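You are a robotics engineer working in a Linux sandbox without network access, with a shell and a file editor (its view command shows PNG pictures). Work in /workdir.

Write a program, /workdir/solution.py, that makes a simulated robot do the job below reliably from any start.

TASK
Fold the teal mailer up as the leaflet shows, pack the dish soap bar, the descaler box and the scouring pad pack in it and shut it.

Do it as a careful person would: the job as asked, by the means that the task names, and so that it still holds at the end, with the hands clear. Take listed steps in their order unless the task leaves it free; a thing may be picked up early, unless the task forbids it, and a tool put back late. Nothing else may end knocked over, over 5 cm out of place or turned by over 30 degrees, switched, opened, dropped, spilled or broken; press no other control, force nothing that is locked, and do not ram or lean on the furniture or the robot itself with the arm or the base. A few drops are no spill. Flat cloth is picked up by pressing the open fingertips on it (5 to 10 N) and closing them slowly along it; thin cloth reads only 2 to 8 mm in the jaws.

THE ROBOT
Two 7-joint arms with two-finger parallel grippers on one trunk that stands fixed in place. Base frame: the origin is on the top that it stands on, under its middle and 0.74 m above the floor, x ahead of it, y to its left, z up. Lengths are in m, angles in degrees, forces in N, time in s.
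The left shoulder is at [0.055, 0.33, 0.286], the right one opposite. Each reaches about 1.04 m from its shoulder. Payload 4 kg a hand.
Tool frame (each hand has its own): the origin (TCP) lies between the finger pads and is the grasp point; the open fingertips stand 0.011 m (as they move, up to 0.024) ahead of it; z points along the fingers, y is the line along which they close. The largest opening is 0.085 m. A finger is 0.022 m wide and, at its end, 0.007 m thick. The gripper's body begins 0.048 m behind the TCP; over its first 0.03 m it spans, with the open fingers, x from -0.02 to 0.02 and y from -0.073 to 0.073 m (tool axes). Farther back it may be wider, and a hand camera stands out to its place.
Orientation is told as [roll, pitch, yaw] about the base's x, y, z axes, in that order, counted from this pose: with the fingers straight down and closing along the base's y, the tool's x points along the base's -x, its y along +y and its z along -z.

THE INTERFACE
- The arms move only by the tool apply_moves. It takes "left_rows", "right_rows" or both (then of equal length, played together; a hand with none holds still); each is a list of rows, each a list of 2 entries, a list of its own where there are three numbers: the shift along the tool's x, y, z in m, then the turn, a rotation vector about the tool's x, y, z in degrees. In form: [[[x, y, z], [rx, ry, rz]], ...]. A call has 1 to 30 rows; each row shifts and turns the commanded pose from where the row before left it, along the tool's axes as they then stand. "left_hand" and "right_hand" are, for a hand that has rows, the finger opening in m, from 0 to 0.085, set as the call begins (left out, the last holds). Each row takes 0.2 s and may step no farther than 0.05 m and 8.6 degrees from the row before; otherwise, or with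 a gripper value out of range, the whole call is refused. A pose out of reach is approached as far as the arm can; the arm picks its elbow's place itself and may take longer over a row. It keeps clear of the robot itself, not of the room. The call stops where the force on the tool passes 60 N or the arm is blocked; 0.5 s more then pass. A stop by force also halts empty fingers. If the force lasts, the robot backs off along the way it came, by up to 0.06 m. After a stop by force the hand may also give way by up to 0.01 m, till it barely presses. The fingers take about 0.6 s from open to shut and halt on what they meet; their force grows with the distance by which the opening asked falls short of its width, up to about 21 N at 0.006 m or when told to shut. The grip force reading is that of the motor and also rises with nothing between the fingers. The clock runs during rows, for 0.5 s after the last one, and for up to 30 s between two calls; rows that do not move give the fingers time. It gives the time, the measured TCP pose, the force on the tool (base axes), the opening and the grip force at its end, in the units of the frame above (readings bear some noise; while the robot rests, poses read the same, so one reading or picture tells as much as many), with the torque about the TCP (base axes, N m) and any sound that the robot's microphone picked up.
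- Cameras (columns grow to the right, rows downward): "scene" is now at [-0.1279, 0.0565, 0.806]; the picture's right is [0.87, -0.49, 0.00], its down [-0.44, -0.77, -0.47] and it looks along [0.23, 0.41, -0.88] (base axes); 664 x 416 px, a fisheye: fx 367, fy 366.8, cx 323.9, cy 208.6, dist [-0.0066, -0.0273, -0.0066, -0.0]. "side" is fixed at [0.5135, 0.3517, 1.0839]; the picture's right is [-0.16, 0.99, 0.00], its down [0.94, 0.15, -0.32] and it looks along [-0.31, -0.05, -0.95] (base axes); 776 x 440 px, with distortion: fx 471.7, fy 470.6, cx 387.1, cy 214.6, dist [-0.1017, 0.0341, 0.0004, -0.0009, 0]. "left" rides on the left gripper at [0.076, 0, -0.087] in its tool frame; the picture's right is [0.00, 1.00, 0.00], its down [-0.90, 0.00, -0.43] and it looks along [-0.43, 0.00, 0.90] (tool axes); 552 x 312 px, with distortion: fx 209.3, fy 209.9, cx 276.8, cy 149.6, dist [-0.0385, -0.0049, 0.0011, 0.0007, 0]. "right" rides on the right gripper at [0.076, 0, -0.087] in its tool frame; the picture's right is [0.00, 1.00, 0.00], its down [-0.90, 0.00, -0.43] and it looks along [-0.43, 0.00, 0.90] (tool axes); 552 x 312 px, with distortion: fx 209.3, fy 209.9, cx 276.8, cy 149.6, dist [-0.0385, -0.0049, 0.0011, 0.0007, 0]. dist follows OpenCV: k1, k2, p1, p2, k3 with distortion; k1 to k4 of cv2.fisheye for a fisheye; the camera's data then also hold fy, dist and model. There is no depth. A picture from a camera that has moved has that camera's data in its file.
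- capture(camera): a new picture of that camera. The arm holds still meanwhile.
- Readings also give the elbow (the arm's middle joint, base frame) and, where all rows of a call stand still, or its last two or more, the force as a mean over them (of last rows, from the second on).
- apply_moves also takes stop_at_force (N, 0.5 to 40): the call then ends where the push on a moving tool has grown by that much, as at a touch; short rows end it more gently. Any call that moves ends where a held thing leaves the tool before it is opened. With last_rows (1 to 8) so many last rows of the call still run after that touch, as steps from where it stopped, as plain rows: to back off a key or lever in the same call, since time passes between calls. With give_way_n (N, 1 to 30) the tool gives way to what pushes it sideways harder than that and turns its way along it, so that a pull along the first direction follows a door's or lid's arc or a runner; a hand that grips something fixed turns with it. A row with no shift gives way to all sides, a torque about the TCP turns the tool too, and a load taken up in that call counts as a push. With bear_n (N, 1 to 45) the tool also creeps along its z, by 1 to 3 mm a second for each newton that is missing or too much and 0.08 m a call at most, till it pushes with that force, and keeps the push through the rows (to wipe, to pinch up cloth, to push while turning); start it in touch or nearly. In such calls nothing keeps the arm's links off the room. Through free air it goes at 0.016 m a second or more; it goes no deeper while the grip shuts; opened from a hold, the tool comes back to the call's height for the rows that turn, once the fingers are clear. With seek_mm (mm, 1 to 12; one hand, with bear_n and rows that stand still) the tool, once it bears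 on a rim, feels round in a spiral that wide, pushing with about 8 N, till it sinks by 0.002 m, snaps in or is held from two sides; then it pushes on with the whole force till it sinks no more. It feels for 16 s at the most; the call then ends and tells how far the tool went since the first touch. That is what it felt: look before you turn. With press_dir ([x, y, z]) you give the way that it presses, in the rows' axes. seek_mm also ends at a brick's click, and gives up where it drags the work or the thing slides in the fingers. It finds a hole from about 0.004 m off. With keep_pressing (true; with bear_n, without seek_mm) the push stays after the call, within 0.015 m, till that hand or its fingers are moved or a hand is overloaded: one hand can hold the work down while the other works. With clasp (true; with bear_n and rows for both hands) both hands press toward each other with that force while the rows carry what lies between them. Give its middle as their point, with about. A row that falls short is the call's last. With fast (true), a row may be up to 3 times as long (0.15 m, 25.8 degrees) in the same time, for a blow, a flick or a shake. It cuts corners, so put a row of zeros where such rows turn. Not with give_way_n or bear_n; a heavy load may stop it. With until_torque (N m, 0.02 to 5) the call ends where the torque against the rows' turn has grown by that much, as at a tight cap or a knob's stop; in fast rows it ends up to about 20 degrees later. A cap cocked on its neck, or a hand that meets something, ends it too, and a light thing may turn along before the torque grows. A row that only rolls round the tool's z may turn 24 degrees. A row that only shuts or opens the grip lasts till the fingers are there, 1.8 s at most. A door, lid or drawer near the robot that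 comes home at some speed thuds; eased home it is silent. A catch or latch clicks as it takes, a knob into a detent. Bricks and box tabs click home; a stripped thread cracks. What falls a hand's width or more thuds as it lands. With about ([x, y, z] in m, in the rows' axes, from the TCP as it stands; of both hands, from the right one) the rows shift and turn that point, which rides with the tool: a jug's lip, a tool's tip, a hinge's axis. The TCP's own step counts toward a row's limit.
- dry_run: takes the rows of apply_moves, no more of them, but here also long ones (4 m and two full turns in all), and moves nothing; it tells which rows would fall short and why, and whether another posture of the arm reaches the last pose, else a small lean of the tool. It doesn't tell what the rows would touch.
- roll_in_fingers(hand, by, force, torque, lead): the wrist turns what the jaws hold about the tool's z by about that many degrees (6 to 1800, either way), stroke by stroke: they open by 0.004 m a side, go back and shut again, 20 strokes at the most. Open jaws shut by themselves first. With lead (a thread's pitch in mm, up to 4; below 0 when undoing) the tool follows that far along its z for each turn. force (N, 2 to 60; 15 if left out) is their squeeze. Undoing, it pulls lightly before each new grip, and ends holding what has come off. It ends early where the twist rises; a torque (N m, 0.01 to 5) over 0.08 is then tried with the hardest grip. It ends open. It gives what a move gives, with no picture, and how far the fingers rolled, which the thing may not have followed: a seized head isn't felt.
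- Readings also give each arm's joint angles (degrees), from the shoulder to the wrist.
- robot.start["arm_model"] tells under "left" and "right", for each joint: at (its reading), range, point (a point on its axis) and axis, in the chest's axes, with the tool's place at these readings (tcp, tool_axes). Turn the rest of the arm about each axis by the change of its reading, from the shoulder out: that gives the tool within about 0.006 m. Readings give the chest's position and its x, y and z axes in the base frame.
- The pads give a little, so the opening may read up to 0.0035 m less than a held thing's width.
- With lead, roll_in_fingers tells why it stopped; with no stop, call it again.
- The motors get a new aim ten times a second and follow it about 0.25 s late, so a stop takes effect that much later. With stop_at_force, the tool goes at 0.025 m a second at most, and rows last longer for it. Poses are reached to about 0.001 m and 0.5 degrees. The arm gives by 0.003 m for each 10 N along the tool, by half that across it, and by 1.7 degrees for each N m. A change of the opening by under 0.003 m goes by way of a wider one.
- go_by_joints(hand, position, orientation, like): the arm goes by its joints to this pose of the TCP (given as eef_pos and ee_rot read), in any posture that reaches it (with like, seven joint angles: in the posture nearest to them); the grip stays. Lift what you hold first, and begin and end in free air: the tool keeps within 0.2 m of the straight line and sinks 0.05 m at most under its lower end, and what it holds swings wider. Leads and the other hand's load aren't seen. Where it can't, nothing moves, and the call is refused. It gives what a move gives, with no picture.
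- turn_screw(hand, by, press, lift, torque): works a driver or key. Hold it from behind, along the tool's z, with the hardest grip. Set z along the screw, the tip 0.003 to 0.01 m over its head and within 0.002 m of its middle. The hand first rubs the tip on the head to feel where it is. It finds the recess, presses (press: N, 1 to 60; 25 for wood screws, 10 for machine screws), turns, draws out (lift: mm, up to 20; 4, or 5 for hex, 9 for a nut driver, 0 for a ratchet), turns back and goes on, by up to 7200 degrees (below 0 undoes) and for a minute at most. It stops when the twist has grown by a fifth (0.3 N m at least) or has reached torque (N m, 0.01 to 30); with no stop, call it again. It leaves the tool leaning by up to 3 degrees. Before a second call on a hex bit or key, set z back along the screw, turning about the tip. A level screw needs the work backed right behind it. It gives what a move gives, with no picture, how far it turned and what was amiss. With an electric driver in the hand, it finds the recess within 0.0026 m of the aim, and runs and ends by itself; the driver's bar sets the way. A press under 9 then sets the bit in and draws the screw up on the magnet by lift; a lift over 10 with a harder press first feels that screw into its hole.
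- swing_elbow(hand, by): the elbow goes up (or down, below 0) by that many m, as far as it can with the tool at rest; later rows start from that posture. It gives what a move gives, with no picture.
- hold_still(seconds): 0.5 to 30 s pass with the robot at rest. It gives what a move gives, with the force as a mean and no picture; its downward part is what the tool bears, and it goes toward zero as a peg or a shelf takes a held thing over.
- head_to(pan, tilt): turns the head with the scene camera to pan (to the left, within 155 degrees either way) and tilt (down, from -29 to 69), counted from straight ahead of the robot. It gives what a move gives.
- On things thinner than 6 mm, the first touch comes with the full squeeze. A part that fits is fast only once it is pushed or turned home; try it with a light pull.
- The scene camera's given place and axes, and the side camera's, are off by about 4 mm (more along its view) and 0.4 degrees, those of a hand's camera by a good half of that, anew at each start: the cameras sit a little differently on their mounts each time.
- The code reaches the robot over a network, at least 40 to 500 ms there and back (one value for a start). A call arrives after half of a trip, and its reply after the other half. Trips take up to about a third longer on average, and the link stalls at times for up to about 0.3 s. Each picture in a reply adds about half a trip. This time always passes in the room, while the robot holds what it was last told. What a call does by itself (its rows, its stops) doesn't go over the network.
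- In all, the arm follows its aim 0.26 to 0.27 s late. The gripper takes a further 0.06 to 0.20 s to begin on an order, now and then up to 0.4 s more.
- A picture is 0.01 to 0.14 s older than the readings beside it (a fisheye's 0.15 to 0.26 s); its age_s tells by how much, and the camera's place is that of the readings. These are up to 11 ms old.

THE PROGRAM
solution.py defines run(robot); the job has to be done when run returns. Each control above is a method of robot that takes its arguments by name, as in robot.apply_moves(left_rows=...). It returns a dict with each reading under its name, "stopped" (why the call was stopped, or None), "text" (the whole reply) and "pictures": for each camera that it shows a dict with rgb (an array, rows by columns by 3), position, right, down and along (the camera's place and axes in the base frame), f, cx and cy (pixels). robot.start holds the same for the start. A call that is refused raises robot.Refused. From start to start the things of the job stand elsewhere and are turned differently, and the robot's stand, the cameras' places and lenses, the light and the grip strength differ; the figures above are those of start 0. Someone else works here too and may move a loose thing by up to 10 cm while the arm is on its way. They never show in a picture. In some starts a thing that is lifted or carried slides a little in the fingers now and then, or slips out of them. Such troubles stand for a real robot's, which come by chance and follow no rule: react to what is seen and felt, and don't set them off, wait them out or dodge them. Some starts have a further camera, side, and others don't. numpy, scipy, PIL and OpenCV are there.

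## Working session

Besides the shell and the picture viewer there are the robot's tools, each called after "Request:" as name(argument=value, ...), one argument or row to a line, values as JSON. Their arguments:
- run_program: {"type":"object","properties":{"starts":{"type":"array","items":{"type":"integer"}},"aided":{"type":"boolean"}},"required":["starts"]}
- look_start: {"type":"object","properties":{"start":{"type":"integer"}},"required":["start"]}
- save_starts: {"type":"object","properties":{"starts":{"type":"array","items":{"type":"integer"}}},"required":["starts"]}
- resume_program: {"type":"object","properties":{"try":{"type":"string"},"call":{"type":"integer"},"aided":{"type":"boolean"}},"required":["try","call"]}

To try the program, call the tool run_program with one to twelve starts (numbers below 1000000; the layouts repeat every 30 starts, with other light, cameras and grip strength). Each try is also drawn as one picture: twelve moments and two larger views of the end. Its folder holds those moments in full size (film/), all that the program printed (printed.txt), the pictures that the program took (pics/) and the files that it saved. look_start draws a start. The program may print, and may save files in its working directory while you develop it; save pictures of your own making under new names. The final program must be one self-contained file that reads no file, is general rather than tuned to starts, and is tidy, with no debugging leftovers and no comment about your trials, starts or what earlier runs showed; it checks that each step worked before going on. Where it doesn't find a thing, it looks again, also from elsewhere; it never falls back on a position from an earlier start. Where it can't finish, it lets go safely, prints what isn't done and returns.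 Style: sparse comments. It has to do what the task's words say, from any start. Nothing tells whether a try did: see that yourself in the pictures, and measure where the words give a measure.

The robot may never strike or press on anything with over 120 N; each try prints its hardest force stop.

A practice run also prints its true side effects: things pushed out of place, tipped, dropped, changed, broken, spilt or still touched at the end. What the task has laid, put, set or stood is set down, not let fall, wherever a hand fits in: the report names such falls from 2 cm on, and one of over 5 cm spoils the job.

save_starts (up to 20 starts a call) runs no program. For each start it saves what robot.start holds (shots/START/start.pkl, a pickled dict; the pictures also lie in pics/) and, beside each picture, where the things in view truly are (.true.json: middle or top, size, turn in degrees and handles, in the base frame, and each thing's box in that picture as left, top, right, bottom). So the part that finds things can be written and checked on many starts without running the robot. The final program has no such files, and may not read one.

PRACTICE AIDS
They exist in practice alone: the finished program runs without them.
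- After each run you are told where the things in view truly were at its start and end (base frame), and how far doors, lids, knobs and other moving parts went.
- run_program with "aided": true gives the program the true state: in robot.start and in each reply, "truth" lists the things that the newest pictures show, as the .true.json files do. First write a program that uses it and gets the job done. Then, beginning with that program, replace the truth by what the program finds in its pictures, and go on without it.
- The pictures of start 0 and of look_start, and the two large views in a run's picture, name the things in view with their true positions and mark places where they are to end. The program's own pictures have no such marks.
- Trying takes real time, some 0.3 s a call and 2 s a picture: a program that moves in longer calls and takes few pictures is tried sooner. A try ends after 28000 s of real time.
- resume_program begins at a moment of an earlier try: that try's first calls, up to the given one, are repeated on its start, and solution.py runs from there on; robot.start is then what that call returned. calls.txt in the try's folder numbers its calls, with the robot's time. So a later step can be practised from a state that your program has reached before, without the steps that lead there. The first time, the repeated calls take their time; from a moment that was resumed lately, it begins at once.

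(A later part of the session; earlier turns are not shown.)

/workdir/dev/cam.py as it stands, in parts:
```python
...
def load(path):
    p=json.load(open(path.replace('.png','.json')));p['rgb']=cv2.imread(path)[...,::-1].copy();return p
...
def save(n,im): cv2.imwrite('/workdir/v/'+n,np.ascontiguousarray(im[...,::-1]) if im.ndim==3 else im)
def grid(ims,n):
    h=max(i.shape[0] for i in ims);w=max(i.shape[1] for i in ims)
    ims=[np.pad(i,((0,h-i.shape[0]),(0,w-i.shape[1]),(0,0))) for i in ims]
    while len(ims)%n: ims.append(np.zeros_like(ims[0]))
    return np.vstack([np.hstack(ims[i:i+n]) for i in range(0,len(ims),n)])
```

```bash
cd /workdir && cat src/c_steps.py && cat dev/aid.py
```

```text
# ---------------------------------------------------------------- the steps, as poses in the mailer's frame

def panel(name, folds):
    return Mailer(ORIGIN, folds).frames()[name]


def ear_path(s, sv, wall, give, camera):
    """Pushes an ear in, far past square so that it springs back to square, and withdraws."""
    def pose(fold, r=37, z=28, out=0):
        tilt, aside = np.interp(fold, [0, 40, 90, 150], [wall, 89, 89, give]), np.interp(fold, [0, 60], [12 * sv, 0])
        normal = vec(s * sin(fold), sv * cos(fold), 0)
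        point = vec(s * (90 + out + r * cos(fold)), sv * (52.5 + z * cos(tilt) / sin(tilt) - r * sin(fold)), z)
        return poke(point + 1.5 * normal, normal, (58 * s * cos(aside), 58 * sin(aside)), camera)

    return (np.array([pose(-32, 42, out=45), pose(-32, 42)] + [pose(a) for a in np.linspace(-15, 160, 15)]),
            np.array([pose(110), pose(75), pose(75, out=70)]))


def side_path(s, camera):
    """Buckles a side up by its edge, stands the outer wall up, rolls the inner one in and withdraws."""
    def push(w, z, lean=0):
        return hand_at((s * w, -15, z), (s * lean, 0), camera, (-0.011 * s * cos(camera), 0, TIP))

    def pull(w, z, lean):
        return hand_at((s * w, -10, z), (s * lean, -14), camera, (0.011 * s * cos(camera), 0, TIP))

    buckle = [push(w, z) for w, z in ((250, 8), (243, 0), (242, 0), (241.5, 2), (240.5, 6), (239, 12))]
    buckle += [push(173.1 + 70 * cos(a) + 1.5 * sin(a), 58 * sin(a)) for a in range(25, 86, 10)]
    stand = [push(182, 50, 20), push(179, 14, 30)]
    stand += [push(93.4 + r * cos(a), 1.5 + r * sin(a), 30) for r, a in zip(np.linspace(86, 92, 9), np.linspace(12, 90, 9))]
    roll = [pull(*p) for p in ((104, 110, 15), (80, 114, 8), (62, 100, 0), (48, 80, 0), (54, 58, 0), (65, 38, -4),
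                               (76, 30, -7), (82, 28, -8))]
    return tuple(map(np.array, (buckle, stand, roll, [roll[5], roll[4], pull(52, 80, 0), pull(60, 115, 0)])))


def upright_path(s, camera):
    return np.array([poke((s * 62, v, 55), vec(0, 1, 0), (s * 12, 40), camera) for v in (92, 53)])


def lock_path(s):
    """Straddles the half rolled side with open fingers and goes down over it."""
    return np.array([hand_at((s * w, -4, z), (s * lean, lean / 4 - 12), 270, (0, -s * 0.025, 0.021))
                     for w, z, lean in ((175, 56, 38), (140, 56, 38), (97, 56, 30), (97, 50, 10), (115, 36, 0), (115, 14, 0))])


def tuck_grip(lid, tuck, u, slant, camera, back=86):
    place = frame((u / 1000, 0.247, 0), rot([0, 0, -slant]))
    return panel("tuck", {"back": back, "lid": lid, "tuck": tuck}) @ place @ hand_at(ORIGIN, (0, 90), camera)


def open_path(lid, tuck, *grip):
    """Takes the upright lid over backwards by its tuck, which creases that, and lets both come to rest."""
    return (np.array([tuck_grip(*folds, *grip) for folds in np.linspace((lid, tuck), (-105, 132), 20)]),
            np.array([tuck_grip(*folds, *grip) for folds in np.linspace((-105, 132), (-58, 72), 7)]))


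def wing_path(s, lid, camera):
    def pose(fold, r=46):
        normal = vec(s * sin(fold), 0, -cos(fold))
        return poke(vec(s * (82 + r * cos(fold)), 185, r * sin(fold)) + 1.5 * normal, normal, (s * 50, 20), camera)

    sheet = panel("lid", {"back": 86, "lid": lid})
    return (sheet @ np.array([pose(-20, 90), pose(-40, 62)] + [pose(a) for a in np.linspace(-20, 166, 16)]),
            sheet @ np.array([pose(130), pose(100), pose(75, 50), pose(65, 90)]))


def shut_path(lid, tuck, camera, width=0.06):
    """Open fingers ride on the lid's front corner, one on the tuck and one on the lid, and lead the tuck in."""
    def on(name, v, lid, tuck):
        return 1000 * apply(panel(name, {"back": 87, "lid": lid, "tuck": tuck}), [[0.03, v / 1000, -0.0015]])[0]

    def finger(rear):
        return (0, (1 if rear else -1) * -cos(camera) * (width / 2 + 0.001), 0.019)

    path = []
    for lid, tuck, off in ((lid - 15, tuck, 25), (lid - 15, tuck, 0), (lid, tuck, 0), (-35, 85, 0), (-15, 95, 0), (5, 104, 0), (20, 109, 0),
                           (35, 112, 0), (45, 112, 0), (55, 112, 0), (63, 110, 0)):
        front = on("tuck", 269, lid, tuck)
        rear = on("lid", 227 + 42 * cos(tuck) - np.sqrt((1000 * width) ** 2 - (42 * sin(tuck)) ** 2), lid, tuck)
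        lean = min(40, -heading((rear - front)[1:]))
        path.append(hand_at(front + off * vec(0, 1, 1), (0, lean), camera, finger(False)))
    home = [hand_at(on("lid", 168, lid, 0), (0, lean), camera, finger(True)) for lid, lean in ((70, -8), (80, -2), (90, 4))]
    return np.array(path), np.array(home)


def grasp(lean):
    """Across a flat block, leaning along it."""
    return hand_at((-0.4 * lean, 0, 3 + 11 * abs(sin(lean))), (lean, 0), 0, (0, 0, 0.022))


class Job(Bench):
    def buckle(self, hand, path, inward):
        """Finds the table and a panel's edge, then pushes the edge in and up. Tells how far off the edge was."""
        arms = self.arms
        arms.feel(hand, -0.01 * UP)
        if not arms.feel(hand, 0.014 * inward, 4):
            raise Trouble("the card's edge is not where it was seen")
        off = frame((arms.aim[hand] - path[1])[:3, 3])
        arms.play({hand: off @ path[2:]})
        return off

    def fold_side(self, s):
        arms, back = self.arms, self.mailer.folds["back"]
        stages = [[ear_path(s, 1, back, 82, camera) for camera in (270, 90)], [ear_path(s, -1, 90, 90, 270)],
                  [side_path(s, camera - 90 * s) for camera in (90, 270)],
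                  [[upright_path(s, camera)] for camera in (90, 90 - 90 * s)], [[lock_path(s)]]]
        hand, picks, _ = self.set_up([[np.vstack(path) for path in stage] for stage in stages], HANDLES)
        self.note("held", "scene")
        *ears, side, (upright,), (lock,) = (stage[i] for stage, i in zip(stages, picks))
        T = self.mailer.frame
        for name, (push, withdraw) in zip(("back ear", "front ear"), ears):
            self.reach(hand, T @ push)
            arms.follow(hand, T @ push, 0.015, 8)
            arms.wait(hand, 8)
            arms.follow(hand, T @ withdraw, 0.02)
            self.mailer = self.mailer.bent({(name, s): 90})
        self.note("ears", hand)

        self.reach(hand, T @ np.vstack(side))
        off = self.buckle(hand, T @ side[0], -s * T[:3, 0])
        arms.follow(hand, off @ T @ side[1])
        arms.wait(hand, 5)
        arms.follow(hand, T @ side[2], 0.01, 4)
        arms.wait(hand, 8)
        self.note("rolled %s" % np.round(off[:3, 3] * 1000, 1), hand)
        arms.follow(hand, T @ side[3])
        self.mailer = self.mailer.bent({("side", s): 50, ("top", s): 35, ("inner", s): 70})

        self.reach(hand, T @ upright)
        arms.follow(hand, T @ upright, 0.005)
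        arms.wait(hand, 4)
        arms.follow(hand, T @ upright[:1])
        self.note("upright", "scene")

        self.reach(hand, T @ lock, 0.05)
        arms.follow(hand, T @ lock[1:-1], 0.01, 4)
        arms.wait(hand, 4, 0.018)
        arms.follow(hand, T @ lock[-1:], 0.005)
        for push, grip in ((6, None), (6, 0.008), (18, None), (32, None)):
            arms.wait(hand, 10, grip, bear_n=push)
            if "click" in arms.reading["text"]:
                break
        arms.wait(hand, 3, 0.025)
        arms.ease(hand)
        arms.shift(hand, -0.08 * arms.aim[hand][:3, 2], 0.02)
        self.mailer = self.mailer.bent({("side", s): 90, ("top", s): 80, ("inner", s): 100})
        self.note("locked", hand, "scene")

    def open_lid(self):
        arms, folds = self.arms, self.mailer.folds
        paths = [open_path(folds["lid"], folds["tuck"], u, slant, camera)
                 for u, slant in ((-45, -20), (0, 0), (45, 20)) for camera in (0, 180)]
        hand, (pick,), _ = self.set_up([[np.vstack(path) for path in paths]], HANDLES,
                                       lambda places: self.room_at(places, {"lid": -100, "tuck": 100}) > 0.005)
        path = self.mailer.frame @ np.vstack(paths[pick])
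        self.pinch(hand, path)
        self.note("pinched", "scene")
        arms.follow(hand, path[:20])
        arms.wait(hand, 10)
        self.note("over", "scene", "side")
        arms.follow(hand, path[20:])
        arms.wait(hand, 3, 0.05)
        arms.shift(hand, -0.062 * arms.aim[hand][:3, 2], 0.02)
        self.mailer = self.mailer.bent({"lid": -58, "tuck": 72})
        self.note("opened", "scene", "side")

    def pack(self, name, level):
        arms, thing = self.arms, self.things[name]
        holds = np.array([grasp(lean) for lean in (0, 12, -12, 24, -24) * 2])
        starts = lying(thing.place + vec(0, 0, np.repeat([0, 180], 5))) @ holds
        rooms = {hand: arm_shape(hand, starts[:, None])[1][:, 0] for hand in HANDS}
        hand = max(HANDS, key=lambda h: min(rooms[h].max(), 0.02))
        holds, starts = holds[rooms[hand] > 0], starts[rooms[hand] > 0]
        ends = frame([0, 0.05 - thing.size[0] / 2 - 0.002, level], rot([0, 0, -90])) @ holds
        self.set_up([[np.array([frame(0.1 * UP) @ end, end]) for end in ends]], hands=[hand])
        self.let_go()
        self.see()
        ends = self.mailer.frame @ ends
        i, path = self.haul_path(hand, starts, ends, name)
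        self.reach(hand, np.array([starts[i] @ frame([0, 0, -0.06]), starts[i], *path, ends[i]]), 0.07)
        arms.follow(hand, [starts[i]])
        before = arms.force(hand)
        arms.wait(hand, 4, 0)
        arms.follow(hand, path, 0.03, 8)
        arms.wait(hand, 6)
        self.note("carried %.4f %s" % (arms.opening(hand), np.round(arms.force(hand), 1)), hand)
        arms.feel(hand, (ends[i] - arms.aim[hand])[:3, 3] - 0.004 * UP, 3, 0.004)
        self.note("down %.4f" % (arms.pose(hand) - ends[i])[2, 3])
        arms.wait(hand, 3, thing.size[1] + 0.012)
        arms.shift(hand, -0.1 * arms.aim[hand][:3, 2], 0.025)
        del self.things[name]
        self.note("packed", hand)

    def fold_wing(self, s):
        arms, lid, tuck = self.arms, self.mailer.folds["lid"], self.mailer.folds["tuck"]
        paths = [wing_path(s, lid, camera) for camera in (0, 180)]
        holds = np.array([tuck_grip(lid, tuck, -s * 35, -s * slant, camera) for slant in (0, 15, 28) for camera in (0, 180)])
        hand, (pick,), hold = self.set_up([[np.vstack(path) for path in paths]], holds)
        self.let_go()
        self.see()
        push, withdraw = (self.mailer.frame @ path for path in paths[pick])
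        self.pinch(other(hand), [self.mailer.frame @ hold])
        self.holder, self.hold = other(hand), hold
        self.note("held", "scene")
        self.reach(hand, push)
        arms.follow(hand, push, 0.012, 8)
        arms.wait(hand, 10)
        self.note("wing", hand)
        arms.follow(hand, withdraw, 0.02)
        self.mailer = self.mailer.bent({("wing", s): 92})
        self.note("out", hand)
        self.let_go()
        self.note("free", "scene")

    def shut(self):
        arms, lid, tuck = self.arms, self.mailer.folds["lid"], self.mailer.folds["tuck"]
        paths = [shut_path(lid, tuck, camera) for camera in (0, 180)]
        hand, (pick,), _ = self.set_up([[np.vstack(path) for path in paths]])
        self.let_go()
        self.see()
        lead, home = (self.mailer.frame @ path for path in paths[pick])
        self.reach(hand, np.vstack([lead, home]), 0.06)
        for i, pose in enumerate([*lead, *home]):
            arms.follow(hand, [pose], 0.008, 3)
            if i > 1:
                self.note(i, hand)
        arms.shift(hand, 0.06 * UP)
        self.note("end", hand, "scene")


import builtins, time, pickle
np.set_printoptions(suppress=True,legacy='1.25')
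def print(*a):
    with open('log.txt','a') as f: builtins.print(*a,file=f)
NAMES={'front wall':'front','back wall':'back','lid':'lid','tuck flap':'tuck'}
for s_,w_ in((1,'right'),(-1,'left')):
    for a_,b_ in(('front ear',)*2,('back ear',)*2,('lid wing','wing'),('outer wall','side'),('wall top','top'),('inner wall','inner')): NAMES[w_+' '+a_]=(b_,s_)
short=lambda n:n[:2] if isinstance(n,str) else ''.join(w[0] for w in n[0].split())+'+-'[n[1]<0]
class Spy:
    def __init__(s,r):
        s._r=r;s.start=r.start;s.Refused=r.Refused;s.T={};s.fresh=set();s.note(r.start);s.n=0;pickle.dump({a:b for a,b in r.start.items() if a!='pictures'},open('start.pkl','wb'))
    def note(s,o):
        t=o.get('truth') or [];t=t['things'] if isinstance(t,dict) else t
        s.fresh={x['name'] for x in t};s.T.update({x['name']:x for x in t})
    def __getattr__(s,k):
        def f(**kw):
            try:o=getattr(s._r,k)(**kw)
            except s.Refused as e:
                print('   REFUSED',k,str(e)[:100],np.round(kw.get('like',[])));raise
            s.note(o);s.n+=1
            if k!='capture':pickle.dump({a:b for a,b in o.items() if a not in('pictures','truth')},open('readings.pkl','ab'))
            for l in o['text'].split('\n'):
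                if k!='capture' and not l.startswith(('left_','right_','time_s','chest','head','stops so far','left joints','right joints')) and 'as at a touch' not in l and not('stop_at_force' in kw and l.startswith('stopped')):print('   >>',l[:150])
            return o
        return f
    def mailer(s):
        m=s.T['teal mailer'];return Mailer([*m['centre'][:2],m['yaw']],{n:s.T['teal mailer '+k]['now'] for k,n in NAMES.items() if 'teal mailer '+k in s.T})
def show(A,tag,*cams):
    r=A.robot;fresh=set(r.fresh)
    for c in cams: r.capture(camera=c);fresh|=r.fresh
    if 'teal mailer' not in r.T: return print(tag,A.reading['time_s'])
    pickle.dump(r.T,open('truth.pkl','ab'));m=r.mailer();t=r.T['teal mailer'];f=lambda h:','.join(f'{x:.1f}' for x in m.axes.T@A.force(h))
    now={short(n):round(m.folds[n]) for k,n in NAMES.items() if 'teal mailer '+k in fresh}
    ch=' '.join(f'{k}={v}' for k,v in now.items() if abs(v-show.old.get(k,0))>1)
    show.old.update({k:v for k,v in now.items() if abs(v-show.old.get(k,0))>1})
    print(tag,f"#{r.n} t{A.reading['time_s']:.0f} L{f('left')} R{f('right')} M{m.place[0]*1e3:.0f},{m.place[1]*1e3:.0f},{m.place[2]:.0f}"+(f" tilt{t['tilt']}" if t['tilt'] else ''),ch)
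    return m
show.old={}
def joints(A,h): print(h,np.round(A.joints(h)),np.round(posture(h,A.pose(h)[None])[0]))
def room(h,path): print('room',h,np.round(arm_shape(h,np.array(path))[1],3))
def guard(f):
    def run(robot):
        try:f(Aided(Spy(robot)))
        except Exception as e:
            import traceback;print(repr(e),[(x.name,x.lineno) for x in traceback.extract_tb(e.__traceback__)][1:])
    return run
GOODS_NAMES=('dish soap bar','descaler box','scouring pad pack','union nut')
class Aided(Job):
    def note(s,tag,*cams):
        fake(s.arms,s.mailer);return show(s.arms,tag,*cams)
    def see(s):
        m=s.note('see','scene');s.mailer=s.mailer.moved(m.place)
    def know(s,nut=None,diag=False):
        for k in GOODS_NAMES:
            if k in s.robot.T:t=s.robot.T[k];s.things[k]=Thing([*t['centre'][:2],t.get('yaw',0)],t['size'])
        if nut: s.things['union nut']=Thing([*nut,0],(.028,.028,.025))
        n=s.things['union nut'].place[:2];d=unit([1,-1 if diag else 0]);t=np.array([-d[1],d[0]])
        s.table=np.array([[*d,-n@d-0.075],[*t,-n@t-0.33],[*-t,n@t-0.71]])
    def set_up(s,*a,**k):
        t=time.time();r=Job.set_up(s,*a,**k);h,way,hold=r;T=s.mailer.frame
        print('set_up',h,np.round(s.mailer.place,3),[(i,round(arm_shape(h,T@p[i])[1].min(),3)) for p,i in zip(a[0],way)],None if hold is None else (np.round(hold[:3,3]*1e3),np.round(-hold[:2,2],2),round(heading(hold[:,0]))),round(time.time()-t,1),'s');return r
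    def carry(s,h,hold,places):
        print('carry',h,len(places),np.round(places[-1],3));Job.carry(s,h,hold,places)
def fake(A,m):
    if type(A.robot._r).__name__=='Fake':
        A.robot._r.r['truth']=[dict(name='teal mailer',centre=[*m.place[:2],0],yaw=m.place[2],tilt=0)]+[dict(name='teal mailer '+k,now=m.folds[n]) for k,n in NAMES.items()]
def seed(A,folds):
    for k,n in NAMES.items():
        if n in folds: A.robot.T.setdefault('teal mailer '+k,dict(name='teal mailer '+k,now=folds[n]))
```

```bash
cd /workdir && cat dev/e6.py dev/e9.py dev/e28.py dev/e29.py; echo ----; cat dev/fake.py dev/cam.py dev/lay.py dev/mk dev/log dev/pics.py dev/film.py dev/rd.py; nproc; free -g
```

```text
def run(robot):
    b=Bot(robot);W,Q=mailer(b)
    RR=lean(Q,0,0,[0,-1,0]);d=0
    F=lambda v,z,u=0:(W(u,v,z)-RR@[-0.011,0,0.024]+d,RR)
    up=lambda:[F(-124,0),F(-123.5,2),F(-122.5,6),F(-121,12)]+[F(-52.5-72.5*cos(a)-1.5*sin(a),58*sin(a)) for a in range(25,91,8)]
    A=lambda a:F(-52.5-58*cos(a)-1.5*sin(a),1.5+58*sin(a)-1.5*cos(a))
    F=lambda v,z,u=25:(W(u,v,z)-RR@[-0.011,0,0.024]+d,RR)
    S,m=sweep('right',up()+[A(120),A(140)]);print(m)
    hold(b,'left',*holder('left',[W(u,v,3) for u in (75,120,150) for v in (0,35)],np.vstack([S,flap(W,[(u,-125) for u in range(-136,137,17)],(0,-52.5),(-1,0,0),(90,115,140))])),30);W,Q=mailer(b)
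    travel(b,'right',*F(-130,8),grip=0)
    print(touch(b,'right',dist=0.009)[0]);p0=touch(b,'right',Q[:,1],4)[0];b.show('edge')
    d=p0-F(-125,0)[0];print(np.round(d*1000,1))
    b.play({'right':up()});b.show('a89')
    for a1 in (125,135,140):
        b.play({'right':[A(a) for a in np.linspace(95,a1,8)]+[A(a1)]*2});b.show(f'a{a1}')
        b.play({'right':[A(a) for a in np.linspace(a1,70,8)]});b.show('rel')
    look(b,'end')
def run(robot):
    b=Bot(robot);W,Q=mailer(b);d=0
    w=0.06
    def F(v,z,l=35,u=-62): R=lean(Q,0,l,[1,0,0]);return W(u,v,z)-R@[0,-w/2,0.019]+d,R
    travel(b,'right',*F(305,8),grip=w)
    touch(b,'right',dist=0.028);line(b,'right',[F(286,-20),F(278,0),F(268,45),F(262,60)]);b.show('mid','right');still(b,'right',4,grips={'right':0});b.show('shut','right');print(b.last['right_gripper_width'])
    def A(a,r,l=0): return tip(W(-62,52.5+r*cos(a),1.5+r*sin(a)),lean(Q,0,l,[1,0,0]))
    line(b,'right',[A(a,190,min(30,90-a)) for a in range(25,91,5)],0.03);still(b,'right',4);W,Q=look(b,'up')
    p=touch(b,'right',[0,0,1],3,0.04)[0];r=(p[2]-TIP)*1000-1.5;print(r);still(b,'right',5);b.show('taut')
    for a in (100,110,120,130,140):
        line(b,'right',[A(a-5,r+1,(95-a)*.4),A(a,r+1,(90-a)*.4)],0.02);still(b,'right',10);b.show(f'a{a}')
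    b.cap('side')
    line(b,'right',[A(a,r-1,(90-a)*.4) for a in range(135,89,-5)],0.02);still(b,'right',10);b.show('a90')
    letgo(b,'right');b.show('rel');b.last=robot.hold_still(seconds=20);look(b,'end')
DONE={'front':88,'back':85,'lid':-55,'tuck':70}|{(n,s):a for s in(1,-1) for n,a in(('back ear',90),('front ear',90),('side',90),('top',80),('inner',100),('wing',92))}
@guard
def run(J):
    A=J.arms;seed(A,DONE);J.mailer=Mailer((0.299,-0.210,101),DONE);J.note('start','scene');J.know((0.31,0.32))
    for k in GOODS_NAMES[:3]:J.things.pop(k,0)
    J.shut()
@guard
def run(J):
    A=J.arms;J.mailer=Mailer((0.299,-0.212,28));h='right';T=J.mailer.frame
    A.wait(h,4,0);A.follow(h,T@hand_at([(0,-22,135),(0,-22,115)],(0,0),0))
    for v,z in ((-25,100),(-26,90),(-27,80)):
        A.follow(h,[T@hand_at((0,v,z),(0,0),0)],0.003,stop_at_force=12);J.note(z,h)
    for n in (5,12):
        A.wait(h,8,bear_n=n);J.note(f'{n} {A.pose(h)[2,3]-.024:.4f}',h)
    A.ease(h);A.shift(h,UP*.06);J.note('up',h);A.reading=J.robot.hold_still(seconds=15);J.note('later',h,'scene','side')
----
# kinematic stand-in: python3 dev/fake.py RUN [end]   (state at that run's beginning, or end)
import sys,os,glob,pickle,time
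g={};exec(compile(open('/workdir/solution.py').read(),'solution.py','exec'),g);globals().update({k:v for k,v in g.items() if k not in('print','run')})
def many(f):
    o=[];f=open(f,'rb')
    while f.peek(1):o.append(pickle.load(f))
    return o
def ik(h,T,q):
    for _ in range(4):
        P=forward(h,q+np.vstack([np.zeros(7),np.eye(7)*.01]))[0]
        E=np.array([np.r_[(T-p)[:3,3],0.3*Rotation.from_matrix(T[:3,:3]@p[:3,:3].T).as_rotvec()] for p in P]);J=(E[0]-E[1:]).T/.01
        q=np.clip(q+J.T@np.linalg.solve(J@J.T+1e-8*np.eye(6),E[0]),[-175,-126,-175,2,-175,-117,-175],[175,126,175,145,175,117,175])
    return q
class Fake:
    class Refused(Exception):pass
    def __init__(s,r,truth):
        s.r=dict(r,stopped=None,text='time_s',truth=[dict(v,name=k) for k,v in truth.items()]);s.start=dict(s.r)
    def put(s,h,T,q):
        q=ik(h,T,np.array(q,float)*SENSE[h]);F=forward(h,q)[0]
        s.r.update({h+'_eef_pos':F[:3,3],h+'_ee_rot':Rotation.from_matrix(F[:3,:3]@DOWNWARD).as_euler('xyz',degrees=True),h+'_joint angles':q*SENSE[h],h+'_elbow':forward(h,q)[1]})
    def apply_moves(s,**k):
        for h in HANDS:
            T=frame(s.r[h+'_eef_pos'],Rotation.from_euler('xyz',s.r[h+'_ee_rot'],degrees=True).as_matrix()@DOWNWARD)
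            for a,b in k.get(h+'_rows',[])[:8 if 'stop_at_force' in k else 99]:
                assert norm(a)<=.05 and norm(b)<=8.6,(a,b)
                T=T@frame(a,rot(b));s.put(h,T,s.r[h+'_joint angles'])
            if h+'_hand' in k:s.r[h+'_gripper_width']=max(k[h+'_hand'],.003)
        return dict(s.r,stopped='touch' if 'stop_at_force' in k else None)
    def go_by_joints(s,hand,position,orientation,like):
        s.put(hand,frame(position,Rotation.from_euler('xyz',orientation,degrees=True).as_matrix()@DOWNWARD),like);return dict(s.r)
    def __getattr__(s,k): return lambda **kw:dict(s.r)
if __name__=='__main__':
    os.makedirs('/tmp/fk',exist_ok=True);os.chdir('/tmp/fk');t=time.time()
    if sys.argv[1]=='s':
        sys.path.insert(0,'/workdir/dev');import cam
        for n in eval(sys.argv[2]):
            os.system('rm -f *');T=cam.truth((n+30)%60) if n%30<10 else {};T.update(cam.truth(n));r=cam.start(n);r['n']=n;r.pop('pictures')
            g['run'](Fake(r,T));print(n,end=' ',flush=True);os.system("grep -v ' #[0-9]* t' log.txt | cut -c1-200"+(' | '+sys.argv[3] if len(sys.argv)>3 else ''))
    else:
        d=glob.glob('/workdir/runs/%03d_*'%int(sys.argv[1]))[0];end=len(sys.argv)>2;os.system('rm -f *')
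        g['run'](Fake(many(d+'/readings.pkl')[-1] if end else many(d+'/start.pkl')[0],many(d+'/truth.pkl')[-end]))
        os.system("grep -v ' #[0-9]* t' log.txt | cut -c1-200")
    print(round(time.time()-t,1),'s')
import numpy as np, cv2, json, pickle, glob
def project(p, P):
    P=np.asarray(P,float)-np.asarray(p['position'])
    x=P@np.asarray(p['right']);y=P@np.asarray(p['down']);z=P@np.asarray(p['along'])
    d=p.get('dist',[0]*5)
    if p.get('model')=='fisheye':
        r=np.hypot(x,y)+1e-12; th=np.arctan2(r,z); t2=th*th
        td=th*(1+d[0]*t2+d[1]*t2**2+d[2]*t2**3+d[3]*t2**4)
        a=x/r*td;b=y/r*td; ok=th<1.35
    else:
        zz=np.maximum(z,1e-6);a=x/zz;b=y/zz;r2=a*a+b*b; ok=(z>0.01)&(r2<4)
        k=1+d[0]*r2+d[1]*r2**2+d[4]*r2**3
        a,b=a*k+2*d[2]*a*b+d[3]*(r2+2*a*a), b*k+d[2]*(r2+2*b*b)+2*d[3]*a*b
    u=p['f']*a+p['cx'];v=p.get('fy',p['f'])*b+p['cy']
    return np.stack([np.where(ok,u,-1e4),np.where(ok,v,-1e4)],-1)
def ortho(p,x0,x1,y0,y1,res,z=0,org=(0,0),yaw=0):
    xs=np.arange(x0,x1,res);ys=np.arange(y0,y1,res)
    X,Y=np.meshgrid(xs,ys,indexing='ij')
    c,s=np.cos(np.radians(yaw)),np.sin(np.radians(yaw))
    uv=project(p,np.stack([org[0]+c*X-s*Y,org[1]+s*X+c*Y,np.full_like(X,z)],-1)).astype(np.float32)
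    return cv2.remap(np.ascontiguousarray(p['rgb']),uv[...,0],uv[...,1],cv2.INTER_CUBIC)
def load(path):
    p=json.load(open(path.replace('.png','.json')));p['rgb']=cv2.imread(path)[...,::-1].copy();return p
def start(s): return pickle.load(open(f'/workdir/shots/{s}/start.pkl','rb'))
def truth(s):
    T={}
    for f in glob.glob(f'/workdir/shots/{s}/pics/*.true.json'):
        for t in json.load(open(f))['things']: T[t['name']]=t
    return T
def save(n,im): cv2.imwrite('/workdir/v/'+n,np.ascontiguousarray(im[...,::-1]) if im.ndim==3 else im)
def grid(ims,n):
    h=max(i.shape[0] for i in ims);w=max(i.shape[1] for i in ims)
    ims=[np.pad(i,((0,h-i.shape[0]),(0,w-i.shape[1]),(0,0))) for i in ims]
    while len(ims)%n: ims.append(np.zeros_like(ims[0]))
    return np.vstack([np.hstack(ims[i:i+n]) for i in range(0,len(ims),n)])
import sys;sys.path.insert(0,'/workdir/dev')
from cam import *
H=[(0,-125),(90,-125),(90,-122),(113,-121),(136.6,-107),(136.6,-56),(93,-55),(166,-53.5),(173,-49),(245,-46.5),(245,46.5),(173,49),(166,53.5),(93,55),(136.6,56),(136.6,107),(113,121),(90,122),(82,128),(120,143),(144,172),(144,198),(120,218),(82,225),(80,292),(0,292)]
OUT=np.array(H+[(-u,v) for u,v in H[::-1]])/1000
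def R2(a): a=np.radians(a);return np.array([[np.cos(a),-np.sin(a)],[np.sin(a),np.cos(a)]])
K=215
px=lambda P:np.int32(np.round(np.stack([(np.asarray(P)[...,1]+0.68)*K,(np.asarray(P)[...,0]+0.22)*K],-1)))
DIAG=(4,8,9,10,14,16)
def draw(s,poses=()):
    T=truth(s);im=np.full((205,300,3),255,np.uint8);im[0]=im[:,0]=0
    n=np.array(T['union nut']['centre'][:2]) if 'union nut' in T else None
    if n is not None:
        d=np.array([1,-1])/2**.5 if s in DIAG else np.array([1,0.]);e=n+0.075*d;t=np.array([-d[1],d[0]])
        cv2.line(im,px(e-2*t),px(e+0.33*t),(150,100,0));cv2.line(im,px(e+0.33*t+d),px(e+0.33*t-d),(255,0,0));cv2.circle(im,px(n),3,(0,0,0),-1)
    m=T['teal mailer'];cv2.fillPoly(im,[px(OUT@R2(m['yaw']).T+m['centre'][:2])],(120,200,200))
    for p in poses: cv2.polylines(im,[px(OUT@R2(p[2]).T+p[:2])],True,(255,0,255))
    for c in((0,0),(.06,.33),(.06,-.33)):cv2.circle(im,px(c),int(.048*K),(90,90,90),1)
    for k,c in(('dish soap bar',(220,160,0)),('descaler box',(0,0,255)),('scouring pad pack',(0,140,0))):
        if k in T:
            t=T[k];cv2.fillPoly(im,[px(np.array([[1,1],[1,-1],[-1,-1],[-1,1]])*t['size'][:2]/2@R2(t['yaw']).T+t['centre'][:2])],c)
    cv2.putText(im,str(s),(3,14),0,0.5,(0,0,0));return im
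if __name__=='__main__': save('a.png',grid([draw(s) for s in range(30)],5))
#!/bin/bash
cd /workdir; cat src/*.py dev/aid.py dev/$1.py > solution.py
#!/bin/bash
d=$(ls -d /workdir/runs/* | sort -V | tail -${1:-1} | head -1); echo $d $(tail -1 $d/calls.txt | cut -c1-30); cut -c1-220 $d/log.txt | head -${2:-50}
import sys,os; sys.path.insert(0,'/workdir/dev')
from cam import *
# usage: pics.py run cols scale [names or slice]
runs=sorted(glob.glob('/workdir/runs/*'),key=lambda d:int(os.path.basename(d).split('_')[0]))
r=sys.argv[1];d=runs[int(r)] if r.startswith('-') else [x for x in runs if int(os.path.basename(x).split('_')[0])==int(r)][0]
fs=[f for f in sorted(glob.glob(d+'/pics/*.png')) if not os.path.basename(f).startswith('000')]
print(d,' '.join(f'{i}:'+os.path.basename(f)[:-4] for i,f in enumerate(fs)) if len(sys.argv)<5 else len(fs))
if len(sys.argv)>4:
    sel=[]
    for a in sys.argv[4:]:
        sel+= eval(f'fs[{a}]') if ':' in a else [f for f in fs if a in os.path.basename(f)] if a.isalpha() else [fs[int(a)]]
else: sel=fs
ims=[]
for f in sel:
    im=cv2.imread(f)[...,::-1];k=float(sys.argv[3])*552/im.shape[1]
    im=cv2.resize(im,None,fx=k,fy=k,interpolation=cv2.INTER_CUBIC if k>1 else cv2.INTER_AREA)
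    im=(255*(im/255.)**0.7).astype(np.uint8)
    cv2.putText(im,f'{fs.index(f)}:'+os.path.basename(f)[:-4],(3,14),0,0.5,(255,255,0),1);ims.append(im)
save('a.png',grid(ims,int(sys.argv[2])))
import sys,glob,cv2
d=sorted(glob.glob('/workdir/runs/*'))[int(sys.argv[1])] if int(sys.argv[1])<0 else glob.glob('/workdir/runs/%03d_*'%int(sys.argv[1]))[0]
cv2.imwrite('/workdir/v/a.png',cv2.imread(d+'/film.png')[:600])
import sys;sys.path.insert(0,'/workdir/dev');a=sys.argv[1:];sys.argv=['x']
from fake import *
d=sorted(glob.glob('/workdir/runs/*'))[int(a[0])] if int(a[0])<0 else glob.glob('/workdir/runs/%03d_*'%int(a[0]))[0]
h={'l':'left','r':'right'}[a[1]];R=many(d+'/readings.pkl')
for i in range(int(a[2]),min(int(a[3]),len(R))):
    r=R[i];print(i,round(r['time_s']),*np.round(np.array(r[h+'_eef_pos'])*1000).astype(int),'|',*np.round(r[h+'_ee_rot']).astype(int),'| g',round(r[h+'_gripper_width']*1000,1),'F',*np.round(r[h+'_wrist_force']).astype(int),(r['stopped'] or '')[:30])
2
               total        used        free      shared  buff/cache   available
Mem:               3           0           3           0           0           3
Swap:              0           0           0
```

```bash
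cd /workdir && cat dev/lib1.py | head -70; cat dev/e26.py dev/e27.py; ls runs | tail -12; ls runs/054_start0 runs/054_start0/pics
```

```text
SH={'left':np.array([0.055,0.33,0.286]),'right':np.array([0.055,-0.33,0.286])}
wrap=lambda a:(a+180)%360-180
def split(R):
    a=-R[:,2];ax=np.cross([0,0,1],a);t=ax/max(np.linalg.norm(ax),1e-9)*np.degrees(np.arccos(np.clip(a[2],-1,1)))
    x=rot(t).T@R[:,0];return t,np.degrees(np.arctan2(x[1],x[0]))
def join(t,psi): return rot(t)@rot([0,0,psi+180])@R0
def travel(b,h,p,R,z=0.13,grip=None):
    p0,Ra=b.cmd[h];p=np.array(p,float);path=[]
    def seg(a,c,f):
        n=int(np.ceil(max(np.linalg.norm(c-a)/0.045,f(None)/8,1)))
        path.extend((a+(c-a)*t,f(t)) for t in np.arange(1,n+1)/n)
    az=lambda p,R:np.degrees(np.arctan2(*(p-0.31*R[:,2]-SH[h])[1::-1]))
    t0,s0=split(Ra);t1,s1=split(R);a0,a1=az(p0,Ra),az(p,R)
    s0=a0+wrap(s0-a0);s1=a1+wrap(s1-a1)
    A=np.r_[p0[:2],max(z,p0[2])];B=np.r_[p[:2],max(z,p[2])]
    seg(p0,A,lambda t:0 if t is None else Ra)
    seg(A,B,lambda t:abs(s1-s0)+np.linalg.norm(t1-t0) if t is None else join(t0+(t1-t0)*t,s0+(s1-s0)*t))
    b.play({h:path});path=[]
    n=int(np.linalg.norm(p-B)/0.02)+2;path=[(p+(B-p)*(1-t)**2,R) for t in np.arange(1,n+1)/n]
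    b.play({h:path},{} if grip is None else {h:grip})
def line(b,h,pts,step=0.01,ang=5,**kw):
    path=[];p0,Ra=b.cmd[h]
    for p,R in pts:
        rv=Rot.from_matrix(Ra.T@R).as_rotvec(degrees=True);n=int(np.ceil(max(np.linalg.norm(p-p0)/step,np.linalg.norm(rv)/ang,1)))
        path+=[(p0+(p-p0)*t,Ra@rot(rv*t)) for t in np.arange(1,n+1)/n];p0,Ra=p,R
    b.play({h:path},**kw)
def hold(b,h,P,R,n=25,z=0.13):
    travel(b,h,*tip(P+[0,0,0.02],R),z=z,grip=0);press(b,h,n)
def look(b,tag,cam='side'):
    b.show(tag,cam);b.last=dict(b.last,truth=b.lastcap['truth']);return mailer(b)
sin=lambda a:np.sin(np.radians(a))
cos=lambda a:np.cos(np.radians(a))
HAND=np.array([[0,0,.014,.011],[0,0,-.008,.014],[0,.015,-.035,.02],[0,-.015,-.035,.02],[0,.045,-.07,.026],[0,-.045,-.07,.026],[0,0,-.085,.04],[.078,0,-.1,.034],[.05,0,-.18,.04]]+[[0,0,-z,.047] for z in (.12,.17,.22,.27,.31)])
MAST=np.array([[0,0,z,.05] for z in (0,.04,.08)]+[[-.02,0,z,.04] for z in np.arange(.12,.75,.05)]+[[0,0,.82,.13]])
def stand(h): return np.array([[*SH[h][:2],z,.048] for z in np.arange(0,.3,.045)])
def gap(A,B): return (np.linalg.norm(A[:,None,:3]-B[None,:,:3],axis=2)-A[:,None,3]-B[None,:,3]).min()
def body(h,p,R):
    S=HAND.copy();S[:,:3]=p+S[:,:3]@R.T;w=S[-1,:3];d=w-SH[h];n=np.linalg.norm(d);d=d/n
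    a=np.clip((n*n+.421**2-.314**2)/(2*n),-.42,.42);e=SH[h]+a*d+np.sqrt(.421**2-a*a)*unit([0,0,1]-d*d[2])
    q6=np.degrees(np.arccos(np.clip(unit(w-e)@R[:,2],-1,1)))
    arm=np.array([[*(w+(e-w)*t),.048] for t in (.2,.4,.6,.8,1)]+[[*(e+(SH[h]-e)*t),.05] for t in (.15,.3,.45,.6)])
    S2=np.vstack([S,arm])
    return S2,min(n-.25,.725-n,(114-q6)*.003,gap(S2,np.vstack([MAST,stand(other(h))])),gap(S,stand(h)),(S[4:,2]-S[4:,3]).min()+.01)
other=lambda h:'left' if h=='right' else 'right'
def sweep(h,path):
    o=[body(h,*path[i]) for i in np.unique(np.linspace(0,len(path)-1,10).astype(int))]
    return np.vstack([x[0] for x in o]),min(x[1] for x in o)
def holder(h,pts,obst):
    best=None
    for P in pts:
        for l,az in [(0,0)]+[(l,az) for l in (15,30,45) for az in range(0,360,30)]:
            for psi in range(0,360,45):
                R=join([-l*sin(az),l*cos(az),0],psi);S,m=body(h,*tip(P,R))
                if m<0:continue
                sc=min(m,gap(S[2:],obst),0.035)-l*0.0003
                if best is None or sc>best[0]:best=(sc,P,R,(l,az,psi))
    print('holder',h,round(best[0],3),np.round(best[1],3),best[3]);return best[1:3]
def flap(W,pts,hinge,axis,angles):
    "spheres swept by card points (u,v) turning about a hinge"
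    return np.array([[*W(*(np.r_[hinge,1.5]+rot(np.array(axis)*a)@np.r_[np.subtract(q,hinge),0])),0] for q in pts for a in angles])
def grab(b,h,W,Q,u=-35,cam=1):
    R=lean(Q,0,0,[cam,0,0]);travel(b,h,W(u,-55,100),R,grip=0.04);b.go(h,W(u,-52.5,50),step=0.015);still(b,h,4,grips={h:0})
def slide(b,h,W,x,y,da):
    p,R=b.cmd[h];c=W(0,0,0);n=int(max(abs(da)/5,15))
    b.play({h:[(c+(np.array([x,y,0])-c)*t+rot([0,0,da*t])@(p-c),rot([0,0,da*t])@R) for t in np.arange(1,n+1)/n]})
def letgo(b,h): still(b,h,3,grips={h:0.03});b.sync(h);b.go(h,b.cmd[h][0]+[0,0,0.07])
@guard
def run(J):
    A=J.arms;r=J.robot;P=[]
    for h in sorted(HANDS,key=lambda h:abs(A.pose(h)[1,3])):
        A.travel(h,[hand_at((420,280 if h=='left' else -300,330),(0,0),0)],np.zeros((0,3)),0.085);joints(A,h)
    r.head_to(pan=0,tilt=69)
    for c in ('scene','left','right'):P.append(r.capture(camera=c)['pictures'][c])
    print(A.reading['time_s'],r.n)
    pickle.dump((P,r.T),open('survey.pkl','wb'))
DONE={'front':88,'back':87,'lid':13,'tuck':-16}|{(n,s):a for s in(1,-1) for n,a in(('back ear',90),('front ear',90),('side',90),('top',80),('inner',100))}
@guard
def run(J):
    A=J.arms;seed(A,DONE);J.mailer=Mailer((0.249,-0.260,149),DONE);J.note('start','scene','side');J.know((0.31,0.32))
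    J.holder,J.hold='left',HANDLES[6]
    J.open_lid();z=0.003
    for k in GOODS_NAMES[:3]:
        h=J.things[k].size[2];J.pack(k,z);z+=h;print(np.round(A.robot.mailer().local(np.array(A.robot.T[k]['centre']))),A.robot.T[k]['yaw'])
    J.fold_wing(1);J.fold_wing(-1)
050_start20
051_start20
052_start20
053_start20
054_start0
054_start16
054_start26
054_start8
055_start20
056_start20
057_start20
058_start20
runs/054_start0:
calls.txt
film
film.png
log.txt
pics
printed.txt
readings.pkl
solution.py
start.pkl
survey.pkl

runs/054_start0/pics:
000_left.json
000_left.png
000_right.json
000_right.png
000_scene.json
000_scene.png
000_side.json
000_side.png
016_scene.json
016_scene.png
017_left.json
017_left.png
018_right.json
018_right.png
```

```bash
cd /workdir && python3 dev/lay.py && cp v/a.png v/lay.png && python3 - <<'E'
import sys;sys.path.insert(0,'dev')
from cam import *
ims=[]
for s in (0,8):
    P,T=pickle.load(open(f'runs/054_start{s}/survey.pkl','rb'))
    ims+=[cv2.resize(p['rgb'],(552,int(p['rgb'].shape[0]*552/p['rgb'].shape[1]))) for p in P]
save('a.png',grid(ims,3))
E
```

```text
(no output)
```

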